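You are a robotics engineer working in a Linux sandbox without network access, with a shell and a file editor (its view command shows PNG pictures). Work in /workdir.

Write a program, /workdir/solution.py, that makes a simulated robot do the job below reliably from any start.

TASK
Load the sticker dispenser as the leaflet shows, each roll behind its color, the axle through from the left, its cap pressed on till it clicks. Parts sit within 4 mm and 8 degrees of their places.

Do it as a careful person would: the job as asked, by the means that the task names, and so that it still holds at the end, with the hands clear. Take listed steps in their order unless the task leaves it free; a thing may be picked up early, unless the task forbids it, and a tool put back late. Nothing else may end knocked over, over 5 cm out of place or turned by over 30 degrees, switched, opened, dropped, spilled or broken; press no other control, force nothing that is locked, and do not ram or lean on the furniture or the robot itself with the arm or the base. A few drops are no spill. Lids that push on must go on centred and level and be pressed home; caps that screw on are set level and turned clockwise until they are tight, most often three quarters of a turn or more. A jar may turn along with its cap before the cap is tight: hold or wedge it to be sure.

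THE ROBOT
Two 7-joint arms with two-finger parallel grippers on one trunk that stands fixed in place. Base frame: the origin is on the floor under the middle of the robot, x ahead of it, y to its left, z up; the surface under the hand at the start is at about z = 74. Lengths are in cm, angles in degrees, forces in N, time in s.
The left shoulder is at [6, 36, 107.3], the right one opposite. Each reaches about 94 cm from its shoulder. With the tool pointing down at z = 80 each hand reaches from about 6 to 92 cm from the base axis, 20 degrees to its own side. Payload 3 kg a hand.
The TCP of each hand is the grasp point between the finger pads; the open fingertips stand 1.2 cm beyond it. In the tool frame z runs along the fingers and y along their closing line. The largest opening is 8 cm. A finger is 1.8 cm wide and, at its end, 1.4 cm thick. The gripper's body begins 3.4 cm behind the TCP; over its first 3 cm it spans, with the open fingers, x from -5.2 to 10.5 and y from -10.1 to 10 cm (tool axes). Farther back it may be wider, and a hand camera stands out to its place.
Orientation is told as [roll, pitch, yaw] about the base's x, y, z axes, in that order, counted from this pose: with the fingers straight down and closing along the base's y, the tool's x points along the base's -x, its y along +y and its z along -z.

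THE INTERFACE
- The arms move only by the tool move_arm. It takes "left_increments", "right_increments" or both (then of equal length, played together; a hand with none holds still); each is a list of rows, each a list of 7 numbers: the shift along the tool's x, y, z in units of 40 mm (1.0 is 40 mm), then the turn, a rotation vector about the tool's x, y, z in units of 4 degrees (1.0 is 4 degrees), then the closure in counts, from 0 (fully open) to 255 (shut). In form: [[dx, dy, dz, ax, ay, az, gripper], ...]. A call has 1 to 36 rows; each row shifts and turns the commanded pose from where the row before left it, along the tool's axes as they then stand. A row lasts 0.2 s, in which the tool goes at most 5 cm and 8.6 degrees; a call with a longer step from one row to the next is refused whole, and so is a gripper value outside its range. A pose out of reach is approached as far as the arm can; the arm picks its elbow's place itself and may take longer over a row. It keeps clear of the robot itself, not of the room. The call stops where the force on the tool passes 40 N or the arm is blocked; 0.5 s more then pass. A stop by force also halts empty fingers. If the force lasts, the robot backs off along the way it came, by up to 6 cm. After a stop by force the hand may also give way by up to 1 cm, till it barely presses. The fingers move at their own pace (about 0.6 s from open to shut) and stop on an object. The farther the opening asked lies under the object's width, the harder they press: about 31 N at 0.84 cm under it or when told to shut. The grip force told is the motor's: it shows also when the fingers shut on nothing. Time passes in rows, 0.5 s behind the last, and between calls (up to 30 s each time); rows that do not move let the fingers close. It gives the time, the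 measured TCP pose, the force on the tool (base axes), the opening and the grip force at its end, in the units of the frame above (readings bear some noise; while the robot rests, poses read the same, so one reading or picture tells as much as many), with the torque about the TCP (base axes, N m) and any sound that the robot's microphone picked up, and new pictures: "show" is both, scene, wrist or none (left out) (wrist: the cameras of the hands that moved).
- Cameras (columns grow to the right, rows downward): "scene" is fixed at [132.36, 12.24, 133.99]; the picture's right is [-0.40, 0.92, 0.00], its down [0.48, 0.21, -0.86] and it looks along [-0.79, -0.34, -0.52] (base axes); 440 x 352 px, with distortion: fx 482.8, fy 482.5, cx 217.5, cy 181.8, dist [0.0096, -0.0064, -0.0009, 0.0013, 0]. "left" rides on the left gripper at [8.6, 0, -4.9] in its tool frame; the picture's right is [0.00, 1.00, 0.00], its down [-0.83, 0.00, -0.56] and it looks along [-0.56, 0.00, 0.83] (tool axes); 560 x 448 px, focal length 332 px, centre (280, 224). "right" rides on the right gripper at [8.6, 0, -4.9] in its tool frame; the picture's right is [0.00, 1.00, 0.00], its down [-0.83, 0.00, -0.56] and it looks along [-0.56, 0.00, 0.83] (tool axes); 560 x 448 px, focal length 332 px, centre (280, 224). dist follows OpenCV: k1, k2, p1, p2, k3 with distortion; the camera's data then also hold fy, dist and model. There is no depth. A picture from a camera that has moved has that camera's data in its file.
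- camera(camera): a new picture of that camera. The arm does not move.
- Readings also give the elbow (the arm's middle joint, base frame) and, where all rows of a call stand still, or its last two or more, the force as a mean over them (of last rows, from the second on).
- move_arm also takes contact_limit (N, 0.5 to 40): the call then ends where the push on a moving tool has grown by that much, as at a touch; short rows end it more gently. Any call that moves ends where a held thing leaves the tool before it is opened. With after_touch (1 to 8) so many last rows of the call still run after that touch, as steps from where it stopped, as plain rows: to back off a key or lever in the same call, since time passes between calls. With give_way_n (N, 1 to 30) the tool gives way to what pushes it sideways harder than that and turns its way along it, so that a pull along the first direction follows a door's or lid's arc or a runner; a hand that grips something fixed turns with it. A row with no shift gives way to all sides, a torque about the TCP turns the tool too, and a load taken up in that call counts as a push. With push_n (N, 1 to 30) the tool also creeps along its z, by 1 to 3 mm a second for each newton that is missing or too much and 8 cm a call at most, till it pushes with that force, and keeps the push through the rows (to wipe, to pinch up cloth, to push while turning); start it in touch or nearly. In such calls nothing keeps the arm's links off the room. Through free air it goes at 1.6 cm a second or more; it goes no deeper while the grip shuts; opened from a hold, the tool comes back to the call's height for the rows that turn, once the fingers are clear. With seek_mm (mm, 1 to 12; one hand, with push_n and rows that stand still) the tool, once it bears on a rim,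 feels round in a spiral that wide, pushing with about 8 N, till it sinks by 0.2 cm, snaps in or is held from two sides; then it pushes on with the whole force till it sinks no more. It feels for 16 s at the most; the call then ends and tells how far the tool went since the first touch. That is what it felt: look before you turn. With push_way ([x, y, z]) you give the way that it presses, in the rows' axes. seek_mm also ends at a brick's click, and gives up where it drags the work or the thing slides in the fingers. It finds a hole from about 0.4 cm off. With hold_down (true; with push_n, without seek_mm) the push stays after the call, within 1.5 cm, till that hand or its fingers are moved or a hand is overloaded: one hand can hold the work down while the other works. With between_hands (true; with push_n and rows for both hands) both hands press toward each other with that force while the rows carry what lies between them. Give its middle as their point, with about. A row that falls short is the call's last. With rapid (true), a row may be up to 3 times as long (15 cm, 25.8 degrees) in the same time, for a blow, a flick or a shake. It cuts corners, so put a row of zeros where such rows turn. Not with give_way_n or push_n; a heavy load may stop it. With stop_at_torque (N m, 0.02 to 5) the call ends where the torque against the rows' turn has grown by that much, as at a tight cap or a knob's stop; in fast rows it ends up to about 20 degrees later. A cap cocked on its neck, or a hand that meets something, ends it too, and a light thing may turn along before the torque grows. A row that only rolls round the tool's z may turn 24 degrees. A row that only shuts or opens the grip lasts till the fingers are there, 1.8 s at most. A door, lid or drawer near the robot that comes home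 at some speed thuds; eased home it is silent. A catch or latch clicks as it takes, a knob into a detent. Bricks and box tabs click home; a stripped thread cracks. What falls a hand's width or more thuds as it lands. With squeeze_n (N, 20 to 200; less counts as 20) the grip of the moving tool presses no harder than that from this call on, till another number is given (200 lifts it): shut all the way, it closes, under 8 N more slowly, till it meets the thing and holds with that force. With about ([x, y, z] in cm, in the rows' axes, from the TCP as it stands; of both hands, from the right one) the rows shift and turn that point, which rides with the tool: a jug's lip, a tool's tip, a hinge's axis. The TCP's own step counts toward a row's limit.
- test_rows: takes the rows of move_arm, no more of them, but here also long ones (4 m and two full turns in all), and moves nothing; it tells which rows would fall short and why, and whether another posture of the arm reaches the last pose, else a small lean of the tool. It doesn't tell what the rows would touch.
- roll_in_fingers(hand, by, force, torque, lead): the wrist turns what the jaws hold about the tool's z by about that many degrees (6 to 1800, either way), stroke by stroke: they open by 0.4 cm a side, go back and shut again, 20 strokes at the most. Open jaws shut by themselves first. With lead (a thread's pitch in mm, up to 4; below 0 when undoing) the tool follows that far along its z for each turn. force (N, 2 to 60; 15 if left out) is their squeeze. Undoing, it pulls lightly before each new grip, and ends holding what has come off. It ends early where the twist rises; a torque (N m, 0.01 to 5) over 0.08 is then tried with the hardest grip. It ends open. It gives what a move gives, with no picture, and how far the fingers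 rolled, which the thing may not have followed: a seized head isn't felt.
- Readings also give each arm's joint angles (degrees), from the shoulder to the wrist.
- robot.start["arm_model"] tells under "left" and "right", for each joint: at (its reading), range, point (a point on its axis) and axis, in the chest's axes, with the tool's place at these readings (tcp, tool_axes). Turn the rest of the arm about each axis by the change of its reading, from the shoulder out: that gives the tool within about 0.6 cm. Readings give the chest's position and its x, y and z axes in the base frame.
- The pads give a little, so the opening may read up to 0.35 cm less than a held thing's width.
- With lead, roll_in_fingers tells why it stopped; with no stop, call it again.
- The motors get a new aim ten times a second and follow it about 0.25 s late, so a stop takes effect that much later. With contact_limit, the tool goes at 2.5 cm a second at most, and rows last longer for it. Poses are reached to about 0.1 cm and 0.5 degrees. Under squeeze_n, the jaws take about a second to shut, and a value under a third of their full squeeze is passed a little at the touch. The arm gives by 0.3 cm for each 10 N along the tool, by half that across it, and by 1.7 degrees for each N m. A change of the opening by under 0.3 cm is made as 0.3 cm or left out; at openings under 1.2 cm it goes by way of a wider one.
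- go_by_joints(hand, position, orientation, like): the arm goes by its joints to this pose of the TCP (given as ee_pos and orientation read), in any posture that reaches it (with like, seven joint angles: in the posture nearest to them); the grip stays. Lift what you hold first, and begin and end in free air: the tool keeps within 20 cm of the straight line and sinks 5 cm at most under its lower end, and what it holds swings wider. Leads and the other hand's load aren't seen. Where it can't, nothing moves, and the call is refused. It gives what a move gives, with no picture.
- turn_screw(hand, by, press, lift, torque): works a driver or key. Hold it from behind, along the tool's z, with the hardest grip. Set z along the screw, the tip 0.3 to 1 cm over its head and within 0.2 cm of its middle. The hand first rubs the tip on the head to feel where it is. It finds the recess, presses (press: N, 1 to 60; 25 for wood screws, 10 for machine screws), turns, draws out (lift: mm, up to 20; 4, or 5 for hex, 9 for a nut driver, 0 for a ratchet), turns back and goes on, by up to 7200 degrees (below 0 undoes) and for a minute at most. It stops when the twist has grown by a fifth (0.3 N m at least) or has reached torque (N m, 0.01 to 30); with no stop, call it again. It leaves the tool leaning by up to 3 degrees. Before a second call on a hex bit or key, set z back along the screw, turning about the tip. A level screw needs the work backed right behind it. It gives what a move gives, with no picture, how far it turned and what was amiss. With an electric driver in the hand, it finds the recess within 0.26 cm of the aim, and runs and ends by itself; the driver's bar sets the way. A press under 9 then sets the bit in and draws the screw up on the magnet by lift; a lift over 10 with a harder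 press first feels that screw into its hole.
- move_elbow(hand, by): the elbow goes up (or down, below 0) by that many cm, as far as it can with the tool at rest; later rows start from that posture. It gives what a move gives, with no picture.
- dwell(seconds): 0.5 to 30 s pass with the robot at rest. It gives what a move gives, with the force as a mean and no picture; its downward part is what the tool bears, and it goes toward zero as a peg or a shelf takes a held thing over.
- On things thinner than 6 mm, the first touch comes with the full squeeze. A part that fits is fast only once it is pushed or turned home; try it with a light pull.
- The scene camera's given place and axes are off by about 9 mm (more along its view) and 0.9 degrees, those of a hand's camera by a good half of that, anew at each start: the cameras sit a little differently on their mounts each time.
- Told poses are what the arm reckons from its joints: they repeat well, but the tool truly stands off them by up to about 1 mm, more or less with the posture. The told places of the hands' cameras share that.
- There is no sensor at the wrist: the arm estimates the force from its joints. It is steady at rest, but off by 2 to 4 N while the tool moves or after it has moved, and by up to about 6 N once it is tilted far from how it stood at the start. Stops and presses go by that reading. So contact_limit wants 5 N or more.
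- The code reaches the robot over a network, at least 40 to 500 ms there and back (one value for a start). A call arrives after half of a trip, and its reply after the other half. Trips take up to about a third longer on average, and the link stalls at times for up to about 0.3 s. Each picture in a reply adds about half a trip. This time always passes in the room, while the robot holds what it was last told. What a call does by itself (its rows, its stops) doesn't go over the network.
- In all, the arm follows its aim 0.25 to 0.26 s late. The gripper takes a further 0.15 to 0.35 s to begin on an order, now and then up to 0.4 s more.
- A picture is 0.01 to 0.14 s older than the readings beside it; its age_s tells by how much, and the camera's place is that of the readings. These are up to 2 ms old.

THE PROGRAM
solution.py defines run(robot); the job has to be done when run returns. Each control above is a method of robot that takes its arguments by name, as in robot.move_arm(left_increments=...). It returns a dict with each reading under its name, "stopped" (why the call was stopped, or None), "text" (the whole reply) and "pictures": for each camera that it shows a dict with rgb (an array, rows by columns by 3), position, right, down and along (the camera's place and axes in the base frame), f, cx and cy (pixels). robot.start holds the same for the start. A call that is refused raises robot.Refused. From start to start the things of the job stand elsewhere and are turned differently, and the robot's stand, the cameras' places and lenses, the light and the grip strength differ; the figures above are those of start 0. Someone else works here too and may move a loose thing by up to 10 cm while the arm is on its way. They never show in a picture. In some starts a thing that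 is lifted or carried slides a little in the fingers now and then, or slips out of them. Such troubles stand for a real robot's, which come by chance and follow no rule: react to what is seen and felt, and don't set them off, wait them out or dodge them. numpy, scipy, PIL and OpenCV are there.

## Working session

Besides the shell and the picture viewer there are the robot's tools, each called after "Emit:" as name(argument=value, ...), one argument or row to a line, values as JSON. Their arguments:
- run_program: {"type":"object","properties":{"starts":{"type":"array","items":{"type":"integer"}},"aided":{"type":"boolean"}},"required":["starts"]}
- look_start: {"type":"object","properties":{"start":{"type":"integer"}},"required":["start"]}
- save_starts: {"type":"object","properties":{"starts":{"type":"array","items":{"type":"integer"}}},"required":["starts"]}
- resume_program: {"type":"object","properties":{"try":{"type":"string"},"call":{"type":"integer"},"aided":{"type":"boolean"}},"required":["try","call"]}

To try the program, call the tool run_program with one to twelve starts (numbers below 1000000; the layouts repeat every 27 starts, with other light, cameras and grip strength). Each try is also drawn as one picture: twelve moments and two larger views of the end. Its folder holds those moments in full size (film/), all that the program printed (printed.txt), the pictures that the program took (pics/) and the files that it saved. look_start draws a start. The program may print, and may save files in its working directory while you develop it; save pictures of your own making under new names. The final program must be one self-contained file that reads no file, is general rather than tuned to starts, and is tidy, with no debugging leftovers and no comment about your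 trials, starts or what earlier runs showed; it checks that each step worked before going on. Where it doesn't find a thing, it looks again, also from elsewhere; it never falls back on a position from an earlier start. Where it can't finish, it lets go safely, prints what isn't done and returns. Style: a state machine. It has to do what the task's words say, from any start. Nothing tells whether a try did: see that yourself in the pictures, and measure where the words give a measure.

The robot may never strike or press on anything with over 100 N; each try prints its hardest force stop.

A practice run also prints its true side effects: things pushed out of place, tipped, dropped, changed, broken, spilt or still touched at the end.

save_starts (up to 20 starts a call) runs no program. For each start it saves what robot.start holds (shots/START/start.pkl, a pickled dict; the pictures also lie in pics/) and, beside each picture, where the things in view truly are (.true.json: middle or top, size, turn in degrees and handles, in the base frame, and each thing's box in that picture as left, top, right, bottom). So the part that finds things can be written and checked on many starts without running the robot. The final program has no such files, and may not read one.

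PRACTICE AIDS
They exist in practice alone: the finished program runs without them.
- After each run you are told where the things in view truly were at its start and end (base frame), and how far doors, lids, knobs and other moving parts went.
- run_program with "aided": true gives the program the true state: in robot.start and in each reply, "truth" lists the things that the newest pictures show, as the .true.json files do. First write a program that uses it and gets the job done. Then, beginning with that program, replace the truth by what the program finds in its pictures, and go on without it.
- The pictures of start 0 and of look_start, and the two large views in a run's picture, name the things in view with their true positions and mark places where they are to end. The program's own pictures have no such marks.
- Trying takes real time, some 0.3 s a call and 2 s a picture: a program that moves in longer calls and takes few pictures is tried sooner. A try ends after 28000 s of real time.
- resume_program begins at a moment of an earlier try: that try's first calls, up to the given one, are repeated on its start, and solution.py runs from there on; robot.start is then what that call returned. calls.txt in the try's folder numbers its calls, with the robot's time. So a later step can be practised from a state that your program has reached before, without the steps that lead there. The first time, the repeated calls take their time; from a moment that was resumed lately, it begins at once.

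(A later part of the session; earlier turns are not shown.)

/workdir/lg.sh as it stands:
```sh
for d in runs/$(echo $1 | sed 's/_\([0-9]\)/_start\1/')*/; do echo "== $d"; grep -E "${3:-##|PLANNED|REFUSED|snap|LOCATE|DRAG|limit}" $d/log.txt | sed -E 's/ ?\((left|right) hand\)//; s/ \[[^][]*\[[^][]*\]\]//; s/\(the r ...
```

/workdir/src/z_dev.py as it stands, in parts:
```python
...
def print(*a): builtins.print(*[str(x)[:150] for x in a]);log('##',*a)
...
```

```bash
cd /workdir && sed -n '/PLANNED axle/,$p' runs/034_start416/log.txt | sed 's/ mo / /; s/, /,/g; s/  */ /g' | cut -c1-150 | sed -n '1p;12,32p'; grep -n -i "reach" runs/034_start416/calls.txt | head -2 | cut -c1-400; echo; sh lg.sh 034_417 150 | head -12
```

```text
PLANNED axle left 3 [76.51 -3.78 76.31] -> [ 68.03 -16.03 73.99] -45 0s
 183 l 310.3 [76.31,-3.51,88.35] F [0.6,-1.2,-2.0] g 2.11 
CARRY
 184 go l 314.8 [63.9,-9.89,88.37] F [0.9,0.7,-0.1] g 2.11 [38,46,0,78,0,56,-7] 
HELD 28 carr axle 0.00 err [ 0.19 -0.2 -0.06] yaw -1.6 tilt 0.3/90
TRACK 29 carr frame 0.44 moved [ 0.1 -0.09 -0. ] [0. 0. 0.3] err [ 0.14 -0.09 -0.01] yaw 0.1 tilt -0.0/0 
 187 l 317.5 [63.89,-10.06,88.37] F [1.2,0.2,-0.3] g 2.11 
BACK_UP
 188 l 319.6 [52.97,0.89,85.43] F [0.4,-0.5,-2.0] g 2.11 
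 189 r 321.0 [41.98,-28.05,130.01] F [1.0,0.1,0.4] g 2.97 
 190 go r 325.3 [75.22,-21.41,87.97] F [0.0,1.2,0.3] g 2.97 [7,46,3,77,11,66,-131] 
 192 r 330.9 [75.24,-21.41,79.06] F [0.9,0.1,0.9] g 2.97 
 193 r 332.2 [74.18,-20.39,79.05] F [0.0,-0.7,0.5] g 2.97 
THREAD
 194 l 335.8 [52.96,0.97,78.44] F [-0.9,0.2,-0.9] g 2.11 
 195 l 336.7 [52.87,0.89,78.4] F [-0.6,0.4,-0.9] g 2.11 
 196 l 343.6 [63.0,-9.1,78.43] F [2.4,3.0,-0.1] g 2.11 
## Setback in THREAD: a pose is out of reach
RECOVER
 197 l 344.6 [63.0,-9.1,78.43] F [2.2,3.3,0.2] g 2.11 
 198 r 345.5 [75.19,-21.37,79.0] F [-0.6,0.6,0.3] g 2.97 
 199 r 347.4 [75.21,-21.39,88.06] F [-0.8,1.0,-1.2] g 2.97 

== runs/034_start417/
PLANNED frame right 9 [ 78.9 -18.97 77. ] -> [44. -2. 74.] 90 13s
## GRASP: the right hand met something on its way
LOCATE 1 frame 4 0.72 err [-0.04 -0.02 0. ] yaw -0.0 tilt 0.0/0 [ 88.06 -21.41 74. ]
PLANNED frame right 9 [ 88.39 -20.05 77. ] -> [44. -2. 74.] 90 11s
DRAG
LOCATE 2 frame 3 0.84 err [-0.01 0.06 0. ] yaw 0.2 tilt 0.0/0 [ 87.5 -21.24 74. ]
DRAG
LOCATE 3 frame 3 0.77 err [-0.06 0.04 0. ] yaw -0.3 tilt 0.0/0 [ 86.96 -21.15 74. ]
DRAG
LOCATE 4 frame 3 0.77 err [-0.02 0.08 0. ] yaw -0.1 tilt 0.0/0 [ 86.71 -21.12 74. ]
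PLANNED frame right 1 [ 87.15 -19.79 76.68] -> [44. 0. 74.] 90 11s
```

```bash
cd /workdir && sed -n '194,197p' runs/034_start416/calls.txt | cut -c1-140; sed -n '/^PLANNED frame/,/^SEARCH/p' runs/034_start417/log.txt | head -14 | sed 's/ mo / /; s/, /,/g; s/  */ /g' | cut -c1-130; sh lg.sh 034_417 120 | sed -n '13,18p'; cat > solution.py <<'EOF'
def run(robot):
    print(robot.start['left_joint angles'],robot.start['right_joint angles'])
    r=robot.move_arm(left_increments=[[-0.125,0,0,0,0,0,255]]*31,contact_limit=12)
    print([l for l in r['text'].split('\n') if 'reach' in l]);print(r['left_joint angles'],r['right_joint angles'],r['left_ee_pos'])
EOF
```

```text
194 335.8 s move_arm
195 336.7 s move_arm
196 343.6 s move_arm
197 344.6 s move_arm
PLANNED frame right 9 [ 78.9 -18.97 77. ] -> [44. -2. 74.] 90 13s
APPROACH
 25 go l 57.3 [42.06,29.93,129.93] F [-1.0,-2.1,0.5] g 8.0 [9,-32,0,116,0,96,9] 
 27 go r 61.9 [78.92,-18.9,85.99] F [0.9,1.4,-0.1] g 8.0 [12,50,1,73,-1,56,-63] 
TRACK 0 appr frame 0.50 moved [-0.15 0.03 -0. ] [-0. -0. -0.1] err [-0.07 0.02 -0. ] yaw -0.6 tilt 0.0/0 
GRASP
 30 r 65.0 [78.83,-18.94,86.02] F [0.8,1.7,-1.5] g 8.0 
 31 r 66.5 [78.8,-18.91,85.99] F [1.2,0.6,-1.2] g 5.69 
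 32 r 69.8 [78.87,-18.92,81.23] F [1.6,0.7,1.5] g 5.71 row 12 (right hand): TOUCH,as far along as the tool got 
## Setback in GRASP: the right hand met something on its way
RECOVER
 33 r 70.8 [78.86,-18.92,81.23] F [1.8,0.9,2.0] g 5.71 
 34 r 72.4 [78.69,-18.91,85.89] F [1.5,1.0,-1.4] g 5.69 
 35 r 73.6 [78.67,-18.86,88.91] F [0.4,1.4,-1.2] g 5.69 
 113 mo r 314.5 [87.1, -19.9, 76.56] F [1.2, -0.8, -0.5] g 6.4 row 1: the force on the tool passed its limit at 40 N 
## GRASP: stopped in row 1: the force on the tool passed its limit at 40 N 
LOCATE 6 frame 3 0.76 err [-0. 0.08 0. ] yaw -0.1 tilt 0.0/0 [ 86.72 -21.12 74. ]
PLANNED frame right 1 [ 87.16 -19.79 76.68] -> [44. 0. 74.] 90 10s
PLANNED left plate right 0 [77.87 -6.59 80.8 ] -> [43.88 -0.04 74. ] 90 0s
PLANNED right plate right 2 [82.37 -6.35 80.8 ] -> [43.87 -0.03 74. ] 90 0s
```

Emit:
resume_program(
  try="034_start416",
  call=195,
)

```text
start 416: the program ran to its end; ended at 344 s after 1 calls; force stops 0; side effects: sticker axle is still touched; picture: runs/035_start416/film.png
truly, at the start (base frame, cm): dispenser frame middle [70.8, -18.8, 77.0], turned 4.0 degrees; green sticker roll middle [41.7, -13.0, 77.7], turned -34.0 degrees; yellow sticker roll middle [53.7, -12.7, 77.7], turned -34.0 degrees; red sticker roll middle [47.7, -12.9, 77.7], turned -33.0 degrees; spacer plate middle [86.7, -4.0, 78.3], turned -179.0 degrees; spacer plate middle [82.2, -4.1, 78.3], turned -179.0 degrees; dispenser axle middle [69.4, -3.8, 76.3], turned -89.0 degrees; guide bar middle [43.6, -1.7, 74.7], turned -176.0 degrees; axle cap middle [63.9, 4.9, 75.0], turned 70.0 degrees; leaflet middle [65.5, -38.8, 87.3], turned 179.0 degrees
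truly, at the end (base frame, cm): dispenser frame middle [68.0, -16.0, 77.0], turned -45.0 degrees; green sticker roll middle [66.0, -12.0, 78.4], turned 45.0 degrees; yellow sticker roll middle [69.0, -15.0, 78.3], turned -135.0 degrees; red sticker roll middle [71.9, -17.9, 78.3], turned 45.0 degrees; spacer plate middle [70.4, -16.4, 78.9], turned -45.0 degrees; spacer plate middle [67.6, -13.6, 78.9], turned -45.0 degrees; dispenser axle middle [67.9, -14.0, 78.4], turned -129.0 degrees; guide bar middle [43.6, -1.7, 74.7], turned -176.0 degrees; axle cap middle [63.9, 4.9, 75.0], turned 70.0 degrees; leaflet middle [65.5, -38.8, 87.3], turned 179.0 degrees; apricot lip balm middle [112.6, -7.7, 80.6], turned -179.0 degrees; apricot lip balm middle [112.4, -1.7, 80.6], turned -179.0 degrees
[37.1, 33.6, -0.3, 118.3, 0.5, 28.0, -8.7] [8.6, 52.7, 2.3, 78.9, 12.4, 57.8, -132.4]
['left hand out of reach, approached as far as the arm can: row 29 (row 29: the arm would meet the other arm; short by 0.3 cm and 0.0 degrees)']
[38.4, 53.5, 0.0, 79.6, -0.1, 47.1, -6.4] [8.5, 52.7, 2.3, 78.9, 12.4, 57.8, -132.3] [63.01, -9.08, 78.46]
```

```bash
cd /workdir && sh mk.sh final && wc -l src/*.py solution.py && cat mk.sh ed.py lg.sh && cat src/a_geom.py
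```

```text
   155 src/a_geom.py
   238 src/b_shapes.py
   298 src/c_vision.py
   350 src/d_bench.py
   305 src/e_plan.py
   105 src/f_hand.py
   411 src/g_job.py
    90 src/z_dev.py
  1859 solution.py
  3811 total
cd /workdir
cat src/a_geom.py src/b_shapes.py src/c_vision.py src/d_bench.py src/e_plan.py src/f_hand.py src/g_job.py > solution.py
if [ "$1" = final ]; then sed -i '/self\.dbg/d; /self\.cost = /d' solution.py; else cat src/z_dev.py >> solution.py; fi
python -c "import ast;ast.parse(open('solution.py').read())"
import glob
def _f(a):
    fs=[f for f in sorted(glob.glob('src/*.py')) if a in open(f).read()];assert len(fs)==1,(fs,a);return fs[0]
def sub(a,b,n=1):
    f=_f(a);s=open(f).read();assert n==0 or s.count(a)==1,('many',a);open(f,'w').write(s.replace(a,b))
def cut(a,z,b):
    f=_f(a);s=open(f).read();assert s.count(a)==1,('many',a);i=s.index(a);j=s.index(z,i+1) if z else len(s);open(f,'w').write(s[:i]+b+s[j:])
for d in runs/$(echo $1 | sed 's/_\([0-9]\)/_start\1/')*/; do echo "== $d"; grep -E "${3:-##|PLANNED|REFUSED|snap|LOCATE|DRAG|limit}" $d/log.txt | sed -E 's/ ?\((left|right) hand\)//; s/ \[[^][]*\[[^][]*\]\]//; s/\(the readings.*//; s/; the commanded.*//; s/Setback in //; s/  */ /g' | cut -c1-${2:-150}; done
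import collections
import contextlib
import dataclasses
import enum
import functools
import itertools
import operator

import cv2
import numpy as np
from scipy import ndimage
from scipy.spatial.transform import Rotation

# Lengths are in cm, angles in degrees. A pose is a 4 x 4 matrix; most helpers take stacks of them.

X, Y, Z = AXES = np.eye(3)
FIRST = operator.itemgetter(0)


def unit(v):
    return v / (np.linalg.norm(v, axis=-1, keepdims=True) + 1e-12)


def grid(*ranges):
    return np.stack(np.meshgrid(*ranges, indexing="ij"), -1).reshape(-1, len(ranges))


def steps(reach, step):
    return np.arange(-round(reach / step), round(reach / step) + 1) * step


def shift(x=0.0, y=0.0, z=0.0):
    offset = np.stack(np.broadcast_arrays(x, y, z), -1)
    pose = np.tile(np.eye(4), offset.shape[:-1] + (1, 1))
    pose[..., :3, 3] = offset
    return pose


def turn(axis, angle):
    angle = np.radians(np.asarray(angle, float))[..., None, None]
    cross = np.zeros((4, 4))
    cross[:3, :3] = np.cross(AXES, axis)
    return np.eye(4) + np.sin(angle) * cross + (1 - np.cos(angle)) * (cross @ cross)


def twist(offset, rotvec):
    pose = shift(*np.transpose(offset))
    pose[..., :3, :3] = Rotation.from_rotvec(rotvec).as_matrix()
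    return pose


def raised(pose, height):
    return shift(0, 0, height) @ pose


def attitude(pose):
    return shift(*-where(pose)) @ pose


def inverse(pose):
    return np.linalg.inv(pose)


def carry(pose, points):
    return np.insert(points, 3, 1, -1) @ np.swapaxes(pose[..., :3, :], -1, -2).copy()


def coordinates(pose, points):
    """Like carry for a single pose, but with x, y and z as three arrays."""
    return (pose[:3, :3] @ points.reshape(-1, 3).T + pose[:3, 3:]).reshape((3,) + points.shape[:-1])


def where(pose):
    return pose[..., :3, 3]


def rotvec(pose):
    return Rotation.from_matrix(pose[..., :3, :3]).as_rotvec()


def heading(pose):
    return np.degrees(np.arctan2(pose[..., 1, 0], pose[..., 0, 0]))


def apart(a, b):
    """Distance and angle between two poses."""
    return np.linalg.norm(where(a) - where(b)), np.degrees(np.linalg.norm(rotvec(inverse(a) @ b)))


def within(a, b, distance, angle):
    return max(np.divide(apart(a, b), (distance, angle))) < 1


def between(a, b, count):
    """Poses along the straight way from a (left out) to b."""
    spin = rotvec(inverse(a) @ b)
    return np.array([shift(*(where(b) - where(a)) * t) @ a @ twist(0 * X, spin * t)
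                     for t in np.arange(1, count + 1) / count])


FINGERS_DOWN = turn(Y, 180)


class Kinematics:
    """One arm's joints, from the model that the robot gives."""

    def __init__(self, start, side):
        model = start["arm_model"][side]
        self.chest = shift(*start["chest position"])
        self.chest[:3, :3] = np.transpose(start["chest axes"])
        self.axes = unit(np.array(model["axis"]))
        self.points = np.array(model["point"])
        self.at = np.array(model["at"])
        self.low, self.high = np.transpose(model["range"])
        self.tool = shift(*model["tcp"])
        self.tool[:3, :3] = Rotation.from_matrix(np.transpose(model["tool_axes"])).as_matrix()
        self.shoulder = carry(self.chest, self.points[:1])[0]

    def forward(self, joints):
        """The tool's pose, and a point on and the direction of each joint's axis."""
        link, points, axes = np.tile(self.chest, joints.shape[:-1] + (1, 1)), [], []
        for j, (axis, point) in enumerate(zip(self.axes, self.points)):
            points.append(link[..., :3, :3] @ point + where(link))
            axes.append(link[..., :3, :3] @ axis)
            step = turn(axis, joints[..., j] - self.at[j])
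            step[..., :3, 3] = point - step[..., :3, :3] @ point
            link = link @ step
        return link @ self.tool, np.stack(points, -2), np.stack(axes, -2)

    def step(self, joints, goal, free=np.ones(7)):
        """The least change of the free joints that brings the tool toward goal, and the miss before it."""
        tool, points, axes = self.forward(joints)
        swing = 0.5 * np.cross(tool[..., :3, :3], goal[..., :3, :3], axis=-2).sum(-1)
        miss = np.concatenate([(where(goal) - where(tool)) / 30, swing], -1)
        slope = np.concatenate([np.cross(axes, where(tool)[..., None, :] - points) / 30, axes], -1) * free[:, None]
        normal = np.swapaxes(slope, -1, -2) @ slope + 1e-4 * np.eye(6)
        change = np.degrees(slope @ np.linalg.solve(normal, miss[..., None]))[..., 0]
        change /= np.maximum(1, abs(change).max(-1, keepdims=True) / 25)
        return joints + change, 30 * np.linalg.norm(miss, axis=-1)

    def solve(self, goals):
        """Joints that reach the goals with the elbow straight above the arm; NaN where there are none."""
        reach = where(goals) - 20 * goals[..., :3, 2] - self.shoulder
        stretch = np.clip((np.linalg.norm(reach, axis=-1) - 40) / 40, 0, 1)
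        joints = np.array([0, 0, 0, 140, 0, 45, -45]) + stretch[..., None] * [0, 50, 0, -70, 0, 10, 0]
        joints[..., 0] = np.degrees(np.arctan2(reach[..., 1], reach[..., 0])) * np.sign(self.axes[0, 2])
        tool, _, axes = self.forward(joints)
        local = inverse(tool) @ goals
        roll = np.degrees(np.arctan2(local[..., 1, 0] - local[..., 0, 1], local[..., 0, 0] + local[..., 1, 1]))
        joints[..., 6] += roll * np.sign((axes[..., 6, :] * tool[..., :3, 2]).sum(-1))
        for _ in range(12):
            joints, miss = self.step(joints, goals, np.arange(7) != 2)
        middle = (self.low[6] + self.high[6]) / 2
        joints[..., 6] = (joints[..., 6] - middle + 180) % 360 - 180 + middle
        return np.where(miss[..., None] < 0.05, joints, np.nan)
```

```bash
cd /workdir && cat src/e_plan.py
```

```text
HOVER, LIFT = 9, 12
EASY = np.array([(-140, -75, -140, 48, -140, 18, -185), (140, 75, 140, 155, 140, 150, 95)])
# How far off its site the dispenser may come to stand.
SLOP = (shift(*grid(span(0.5), span(0.5)).T)[:, None] @ turn(Z, span(1.2))).reshape(-1, 4, 4)


@dataclasses.dataclass
class Choice:
    """A part's trip. hold is the tool's pose in the part's axes, origin the part's pose as it was taken."""

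    part: Part
    placing: Placing
    site: np.ndarray
    hand: object
    grasp: Grasp
    hold: np.ndarray
    backing: int
    origin: np.ndarray = None
    tries: int = 0

    @property
    def pick(self):
        return self.part.pose @ self.hold


def gripper_balls(opening):
    """Balls (x, y, z, radius) in the tool's axes that enclose the gripper with some room to spare."""
    def across(*offsets):
        return np.outer((-1, 1), opening / 2 + np.array(offsets)).ravel()
    return np.vstack([grid(span(0.85), across(0.05, 1.32), [1.1], [0.15]), grid([0], across(0.7), [0.2], [0.9]),
                      grid([0], across(1.5), [-2.3], [1.3]), grid(span(1.4), steps(9.6, 2.4), [-3.9], [1.1]),
                      grid([0], steps(8, 4), [-8.5], [3.2]), grid([0], [0], (-14, -20, -26), [5.8]),
                      [(-3.6, 0, -6.3, 2.9), (5, 0, -7, 2.8), (9.2, 0, -6.6, 3.4)]])


def arm_balls(hand, joints, opening):
    """The middles and radii of balls that enclose a gripper, its load and its forearm."""
    tool, points, axes = hand.kinematics.forward(joints)
    balls = gripper_balls(opening)
    if hand.load:
        balls = np.r_[balls, np.insert(carry(hand.load.pose, hand.load.shape.edges(X + Y)[0][::6]), 3, 0.8, 1)]
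    forearm = np.linspace(points[..., 3, :], points[..., 5, :], 6, axis=-2)
    housing = forearm[..., 3:, :] - 8.5 * axes[..., 5:6, :]
    return (np.concatenate([carry(tool, balls[:, :3]), forearm, housing], -2),
            np.r_[balls[:, 3], [8.5] * 6, 5.5, 5.5, 8])


def clearance(obstacles, middles, radii):
    return (obstacles.distance(middles) - radii).min(-1)


def tightness(room):
    """The cost of having so little room."""
    return np.where(room > 0, np.maximum(0, 1 - room / 1.5) ** 2, np.inf)


def strain(hand, joints):
    """The cost of a posture: it grows toward the joints' limits."""
    cost = ((np.maximum(0, np.maximum(EASY[0] - joints, joints - EASY[1])) / 10) ** 2).sum(-1)
    allowed = ((joints > hand.kinematics.low + 4) & (joints < hand.kinematics.high - 4)).all(-1)
    return np.where(allowed, cost, np.inf)


def from_above(tools):
    return (tools[..., 2, 2] < -0.3) & (abs(tools[..., 2, 1]) < 0.4)


def outlook(eye, target, yaw):
    """The tool pose that sets the camera at the eye, looking at the target."""
    x, y, z = turn(Z, -yaw)[:3, :3] @ np.subtract(target, eye)
    camera = shift(*eye) @ turn(Z, yaw) @ turn(X, np.degrees(np.arctan2(y, -z)))
    camera = camera @ turn(Y, -np.degrees(np.arctan2(x, np.hypot(y, z)))) @ FINGERS_DOWN @ turn(Z, 90)
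    return camera @ inverse(MOUNT)


def lookout(hand, tool):
    """The tool's pose, set more upright if it leans so far that its camera would miss what lies under it."""
    if -0.45 < tool[2, 0] < 0.75:
        return tool
    tilts, yaws = grid((0, 25 * np.sign(tool[2, 0])), (0, -30, 30)).T
    poses = pointing(*where(tool), heading(tool @ turn(Z, 90)) - 90 + yaws, tilts)
    return poses[strain(hand, hand.kinematics.solve(poses)).argmin()]


class Planner:
    """Chooses where the dispenser stands, which hand takes a part and how, and the ways through the air."""

    def __init__(self, bench, hands):
        self.bench, self.hands, self.tried = bench, hands, collections.Counter()

    def other(self, hand):
        return self.hands[hand is self.hands[0]]

    def parked(self, hand):
        return block(span(12), span(11), (-4, 50)).at(shift(*where(hand.park)))

    def rate(self, hand, poses, opening, obstacles):
        """The cost of a hand's passing through rows of poses (the last but two axes), and its balls there."""
        joints = hand.kinematics.solve(poses)
        costs = strain(hand, joints).max(-1)
        middles, radii = arm_balls(hand, np.nan_to_num(joints), opening)
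        able = np.isfinite(costs)
        costs[able] += tightness(clearance(obstacles, middles[able], radii).min(-1))
        return costs, middles, radii

    def backings(self, hand, backing, sites, obstacles, middles, radii):
        """The cost and the number of the best way to back the work at each site, beside the other hand's balls."""
        costs, own, own_radii = self.rate(hand, sites[:, None, None] @ backing.ways, backing.opening, obstacles)
        own, others = own[..., own_radii > 2.5, None, :], middles[:, None, :, None][..., radii > 2.5, :]
        needed = np.add.outer(own_radii[own_radii > 2.5], radii[radii > 2.5])
        costs += tightness(np.min([(np.linalg.norm(own[:, :, k] - others[:, :, m], axis=-1) - needed).min((-1, -2))
                                   for k, m in ((-1, -3), (-1, -1), (0, -1))], 0))
        return costs.min(1), costs.argmin(1)

    def puttings(self, hand, placing, grasp, sites, obstacles):
        """The cost of a placing at each site, and the number of the way by which the other hand backs it."""
        helper, poses = self.other(hand), sites[:, None] @ placing.way @ placing.seat @ grasp.pose
        costs, middles, radii = self.rate(hand, poses, placing.play, obstacles + self.parked(helper))
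        backings, able = np.zeros(len(sites), int), np.isfinite(costs)
        if placing.backing:
            more, backings[able] = self.backings(helper, placing.backing, sites[able], obstacles, middles[able], radii)
            costs[able] += more
        return costs + grasp.cost, backings

    def takings(self, hand, part, grasp, obstacles):
        """The poses from above that give a grasp of a part, each with its cost and the arm's balls."""
        picks = part.pose @ part.likeness[:, None] @ grasp.offsets @ grasp.pose
        offsets, picks = np.nonzero(from_above(picks))[1], picks[from_above(picks)]
        costs, middles, radii = self.rate(hand, raised(picks[:, None], [0, LIFT / 4, LIFT]), grasp.opening,
                                          obstacles + self.parked(self.other(hand)))
        costs += 10 * abs(picks[:, 2, 1]) + (offsets > 0)
        return [(picks[k], costs[k], middles[k, 0], radii) for k in np.flatnonzero(np.isfinite(costs))]

    def choose(self, part, placing, sites, extra=0):
        """The best way to take a part to one of the sites, which may have extra costs; None if there is none."""
        bench, options = self.bench, [(np.inf, None)]
        beside = bench.obstacles(part, bench.frame) if placing is part.fitting else bench.obstacles(part)
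        for hand, grasp in itertools.product(self.hands, placing.grasps):
            takings = self.takings(hand, part, grasp, bench.obstacles(part))
            if takings:
                costs, backings = self.puttings(hand, placing, grasp, sites, beside)
                costs += extra + 2 * max(0, self.tried[hand, id(grasp)] - 1)
                k = costs.argmin()
                options += [(costs[k] + cost + np.sum(np.divide(apart(hand.pose, pick), (100, 300))),
                             Choice(part, placing, sites[k], hand, grasp, inverse(part.pose) @ pick, backings[k]))
                            for pick, cost, _, _ in takings]
        choice = min(options, key=FIRST)[1]
        if choice:
            self.tried[choice.hand, id(choice.grasp)] += 1
        return choice

    def ease(self, part, sites):
        """The least cost of fitting a part, in its turn, for the dispenser at each of the sites."""
        bench, never = self.bench, np.full(len(sites), np.inf)
        built = bench.in_order[:bench.in_order.index(part)]
        dispenser = sum((other.shape.solids.at(other.fitting.seat) for other in built), Solids())
        obstacles = bench.obstacles(part, *built)

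        def taking(hand, grasp):
            return np.min([never] + [cost + tightness(clearance(dispenser, carry(inverse(sites), middles), radii))
                                     for _, cost, middles, radii in self.takings(hand, part, grasp, obstacles)], 0)

        turns = itertools.product(self.hands, part.turnings[0].grasps if part is bench.cap else ())
        turned, least = np.min([never] + [taking(hand, grasp) for hand, grasp in turns], 0), never
        for hand, grasp in itertools.product(self.hands, part.fitting.grasps):
            costs = np.minimum(turned, taking(hand, grasp))
            able = np.isfinite(costs)
            costs[able] += self.puttings(hand, part.fitting, grasp, sites[able], obstacles)[0]
            least = np.minimum(least, costs)
        return least

    def free_sites(self, part, halves, step, yaws):
        """Poses on the table with free ground of the given half sizes, and their costs: the front edge is shunned."""
        bench = self.bench
        spots = grid(np.arange(36, 80, step), steps(32, step), [bench.level])
        taken = bench.solids(part) + bench.margins
        spots = spots[taken.distance(spots) > min(halves)]
        sites = (shift(*spots.T)[:, None] @ turn(Z, np.arange(0, 360, yaws))).reshape(-1, 4, 4)
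        ground = carry(sites, grid(*(np.linspace(*span(half), 5) for half in halves), [0.5]))
        room, to_brink = taken.distance(ground).min(-1), bench.margins[:1].distance(ground).min(-1)
        costs = tightness((room - 1.2) / 2) + 3 * np.exp(-to_brink / 4)
        return sites[np.isfinite(costs)], costs[np.isfinite(costs)]

    def site(self):
        """The place for the dispenser where all parts are easiest to put in; where it stands if that will do."""
        bench, frame = self.bench, self.bench.frame
        sites, costs = self.free_sites(frame, (7.5, 5.5), 2, 15)
        if within(frame.pose, bench.on_table(where(frame.pose), heading(frame.pose)), 0.3, 2):
            sites, costs = np.r_[[frame.pose], sites], np.r_[-3, costs]
        for part, kept in ((bench.axle, 400), (bench.cap, 150), (frame, 50)):
            more = self.ease(part, sites)
            if part is frame:
                more[np.all(sites == frame.pose, (1, 2))] = 0
            best = np.argsort(costs + more)[:kept]
            sites, costs = sites[best], (costs + more)[best]
        for part in bench.parts:
            more = self.ease(part, (sites[:, None] @ SLOP).reshape(-1, 4, 4))
            costs += np.minimum(more, 200).reshape(-1, len(SLOP)).mean(1)
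        self.cost = costs.min()
        return sites[costs.argmin()] if costs.min() < 200 else None

    def laying_down(self, part, placing, sequels):
        """The best way to lay a part down on free ground, where one of the sequels (hand, grasp, cost) can take it."""
        obstacles = self.bench.obstacles(part)
        if not any(self.takings(hand, part, grasp, obstacles) for hand in self.hands for grasp in placing.grasps):
            return None
        sites, costs = self.free_sites(part, carry(placing.seat, part.shape.points).max(0)[:2] + (1.5, 2.4), 3, 30)
        costs += np.linalg.norm(where(sites) - where(part.pose), axis=1) / 30
        costs += 6 * np.exp(-(self.bench.solids(part) + self.bench.bounds).distance(where(sites) + 6 * Z) / 5)
        near = np.argsort(costs)[:900]
        sites, costs, then = sites[near], costs[near], np.full(len(near), 50.0)
        for hand, grasp, cost in sequels:
            picks = placing.seat @ part.likeness @ grasp.pose
            picks = picks[from_above(picks) & (abs(picks[:, 2, 1]) < 0.14)]
            for pick in picks[::1 + len(picks) // 6]:
                then = np.minimum(then, cost + self.rate(hand, raised((sites @ pick)[:, None], [0, LIFT]),
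                                                         grasp.opening + 1.5, obstacles)[0])
        return self.choose(part, placing, sites, costs + then)

    def as_it_lies(self, part):
        """A placing that takes a part by its easiest hold and sets it down in the same attitude, or None."""
        obstacles = self.bench.obstacles(part)
        takings = [(cost + grasp.cost, pick, grasp) for hand in self.hands for grasp in part.holds
                   for pick, cost, _, _ in self.takings(hand, part, grasp, obstacles)]
        if not takings:
            return None
        _, pick, grasp = min(takings, key=FIRST)
        seat, balls = attitude(pick @ inverse(grasp.pose)), gripper_balls(grasp.opening)
        lowest = min(carry(seat, part.shape.points)[:, 2].min(),
                     (carry(seat @ grasp.pose, balls[:, :3])[:, 2] - balls[:, 3]).min())
        return laying([grasp], raised(seat, -lowest), grasp.opening)

    def sequels(self, part):
        """The hands and grasps, with their costs, by which a part can be put into the dispenser where it stands."""
        site, obstacles = self.bench.frame.pose, self.bench.obstacles(part, self.bench.frame)
        return [(hand, grasp, cost) for hand, grasp in itertools.product(self.hands, part.fitting.grasps)
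                for cost in self.puttings(hand, part.fitting, grasp, site[None], obstacles)[0] if np.isfinite(cost)]

    def turning(self, part):
        """The best way to lay down a part that cannot be fitted from where and how it lies."""
        sequels = self.sequels(part)
        for placing in part.turnings:
            choice = self.laying_down(part, placing, sequels)
            if choice:
                return choice
            sequels += [(hand, grasp, 10) for hand in self.hands for grasp in placing.grasps]
        placing = self.as_it_lies(part)
        return placing and self.laying_down(part, placing, sequels)

    def dragging(self, part):
        """A hand and two poses between which its shut fingers can drag a part toward open ground; else None."""
        bench, middle, outline = self.bench, where(part.pose), carry(part.pose, part.shape.edges(X + Y)[0])
        ways = where(turn(Z, np.arange(0, 360, 20))[:, None] @ shift([3, 6, 9])).reshape(-1, 3)
        taken, footprint = bench.solids(part) + bench.margins, outline * [1, 1, 0] + (bench.level + 0.3) * Z
        bumps = np.maximum(0.1 - taken.distance(outline + np.linspace(ways / 8, ways, 8)[:, :, None]), 0).max((0, 2))
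        crowding = bumps + 3 * np.exp(-taken.distance(footprint + ways[:, None]).min(-1) / 2)
        spots = np.r_[[middle], middle + 0.6 * (outline - middle)[::len(outline) // 12]]
        turns = grid(np.arange(0, 360, 30), (0, -28, 28)).T
        starts = (shift(*spots.T)[:, None] @ pointing(0, 0, 0.5, *turns) @ shift(0, 0, -1.2)).reshape(-1, 4, 4)
        options = [(np.inf, None)]
        for hand, k in itertools.product(self.hands, np.argsort(crowding)[:8]):
            poses = way(HOVER * Z, 0 * Z, ways[k] / 2, ways[k]) @ starts[:, None]
            costs = self.rate(hand, poses, 0, bench.obstacles(part) + self.parked(self.other(hand)))[0]
            costs += np.linalg.norm(where(starts) - middle, axis=1) / 2 + 5 * crowding[k]
            costs += 10 * np.maximum(0, starts[:, :3, 2] @ unit(ways[k]))
            options.append((costs.min(), (hand, *poses[costs.argmin(), 1::2])))
        return min(options, key=FIRST)[1]

    def vantages(self, point):
        """A few hands and poses that give pictures of the table round a point from different sides."""
        target = np.array([*point[:2], self.bench.level])
        slants, yaws = grid((0, 1, 2), np.arange(0, 360, 22.5)).T
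        poses = np.array([outlook(target + turn(Z, yaw)[:3, :3] @ (-15 - 7 * slant, 0, 29 - 2 * slant), target, yaw)
                          for slant, yaw in zip(slants, yaws)])
        costs = np.array([self.rate(hand, poses[:, None], 8, self.bench.obstacles() + self.parked(self.other(hand)))[0]
                          for hand in self.hands]) + 4 * slants
        chosen = []
        while len(chosen) < 4 and np.isfinite(costs.min()):
            side, k = np.unravel_index(costs.argmin(), costs.shape)
            chosen.append((side, k))
            costs += 20 * tightness((abs((yaws - yaws[k] + 180) % 360 - 180) - 30) / 40)
        return [(self.hands[side], poses[k]) for side, k in sorted(chosen)]

    def routes(self, hand, goal):
        """Yields lists of (pose, joints) by which a hand can swing to the goal through free air, the shortest first."""
        obstacles = self.bench.obstacles()
        ends = (where(hand.pose) + where(goal)) / 2
        halfway = hand.kinematics.forward((hand.joints + np.nan_to_num(hand.kinematics.solve(goal))) / 2)[0]
        halfway = shift(*ends - where(halfway)) @ halfway
        lists = [[*first, *middle, *last, goal] for first in ([], [raised(hand.pose, 10)], [raised(hand.pose, 22)])
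                 for middle in ([], [raised(halfway, 5)], [raised(halfway, 18)], [hand.park])
                 for last in ([], [raised(goal, 10)], [raised(goal, 22)])]
        for berth, poses in itertools.product((1.5, 0.2), sorted(lists, key=len)):
            stops = hand.kinematics.solve(np.array(poses))
            if not np.isfinite(strain(hand, stops)).all():
                continue
            path = np.linspace(np.r_[[hand.joints], stops[:-1]], stops, 24)
            tips = where(hand.kinematics.forward(path)[0])
            astray = np.linalg.norm(tips - np.linspace(tips[0], tips[-1], 24), axis=-1).max()
            sunk = (np.minimum(tips[0, :, 2], tips[-1, :, 2]) - tips[..., 2]).max()
            room = clearance(obstacles, *arm_balls(hand, path, hand.gap))
            if astray < 18 and sunk < 4 and room.min() > np.clip(min(room[0, 0], room[-1, -1]) - 0.2, -0.2, berth):
                yield list(zip(poses, stops))
```

```bash
cd /workdir && cat src/f_hand.py
```

```text
TOUCH = 12


class Setback(Exception):
    """A step that did not work out."""


class Hand:
    """One arm with its gripper and camera.

    pose is where the tool is read to be, aim where it was last sent, trail the way by which it came from free air.
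    """

    def __init__(self, robot, side, park):
        self.robot, self.side, self.park = robot, side, park
        self.kinematics = Kinematics(robot.start, side)
        self.mount = Body(None, MOUNT, [0.5] * 6, self)
        self.table_colour = self.load = None
        self.sounds = []
        self.note(robot.start)
        self.aim, self.opening, self.trail = self.pose, 8, []

    def note(self, reply):
        spin = Rotation.from_euler("xyz", reply[self.side + "_orientation"], degrees=True).as_rotvec()
        self.pose = twist(reply[self.side + "_ee_pos"], spin) @ FINGERS_DOWN
        self.joints = np.array(reply[self.side + "_joint angles"])
        self.gap = reply[self.side + "_finger_gap"]
        self.force = np.array(reply[self.side + "_wrist_force"])
        self.sounds += [reply["heard"]] if reply.get("heard") else []

    def look(self):
        return View(self, self.robot.camera(camera=self.side)["pictures"][self.side], self.gap)

    def rows(self, goal, count):
        poses = np.r_[[self.aim], between(self.aim, goal, count)]
        closure = round(255 * (1 - self.opening / 8))
        return [[*(where(step) / 4).tolist(), *(np.degrees(rotvec(step)) / 4).tolist(), closure]
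                for step in inverse(poses[:-1]) @ poses[1:]]

    def slide(self, goal, stride=2.5, **limits):
        """Moves the tool straight to the goal."""
        distance, angle = apart(self.aim, goal)
        move(self.robot, {self: goal}, int(np.clip(np.ceil(max(distance / stride, angle / 5)), 1, 36)), **limits)

    def feel(self, goal, stride=0.5):
        """Moves the tool slowly toward the goal till it touches something. Returns how far it is short."""
        self.slide(goal, stride, contact_limit=TOUCH)
        return apart(self.pose, goal)[0]

    def advance(self, goal, leeway=0.4):
        """Feels its way to the goal, in among the things."""
        self.trail.append(self.aim)
        if self.feel(goal) > leeway:
            raise Setback(f"the {self.side} hand met something on its way")

    def withdraw(self):
        while self.trail:
            self.slide(self.trail[-1], 1.5)
            self.trail.pop()

    def settle(self, goal):
        """Takes up what the arm lags behind its aim."""
        for _ in range(3):
            distance, angle = apart(self.pose, goal)
            if distance + angle / 8 < 0.08:
                break
            self.aim = self.pose
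            self.slide(goal)

    def grip(self, opening):
        self.opening = opening
        self.slide(self.aim)

    def swing(self, goal, joints, splits=2):
        """Goes to the goal by the joints, in shorter stages if the robot finds the way too long."""
        angles = Rotation.from_matrix((goal @ FINGERS_DOWN)[:3, :3]).as_euler("xyz", degrees=True)
        try:
            reply = self.robot.go_by_joints(hand=self.side, position=where(goal).tolist(),
                                            orientation=angles.tolist(), like=joints.tolist())
        except self.robot.Refused:
            if not splits:
                raise
            halfway = (self.joints + joints) / 2
            self.swing(self.kinematics.forward(halfway)[0], halfway, splits - 1)
            return self.swing(goal, joints, splits - 1)
        self.note(self.robot.dwell(seconds=0.5))
        self.aim = self.pose if reply["stopped"] else goal
        if reply["stopped"]:
            raise Setback(reply["stopped"])


def move(robot, goals, count, **limits):
    """Moves one or both hands straight to their goals in so many rows. Any stop but a touch is a setback."""
    rows = {hand.side + "_increments": hand.rows(goal, count) for hand, goal in goals.items()}
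    reply = robot.move_arm(**rows, **limits)
    unreached = "out of reach" in reply["text"]
    for hand, goal in goals.items():
        hand.note(reply)
        hand.aim = hand.pose if reply["stopped"] or unreached or "push_n" in limits else goal
    if reply["stopped"] and "as was asked" not in reply["stopped"]:
        raise Setback(reply["stopped"])
    if unreached and not all(within(hand.pose, goal, 0.5, 3) for hand, goal in goals.items()):
        raise Setback("a pose is out of reach")
```

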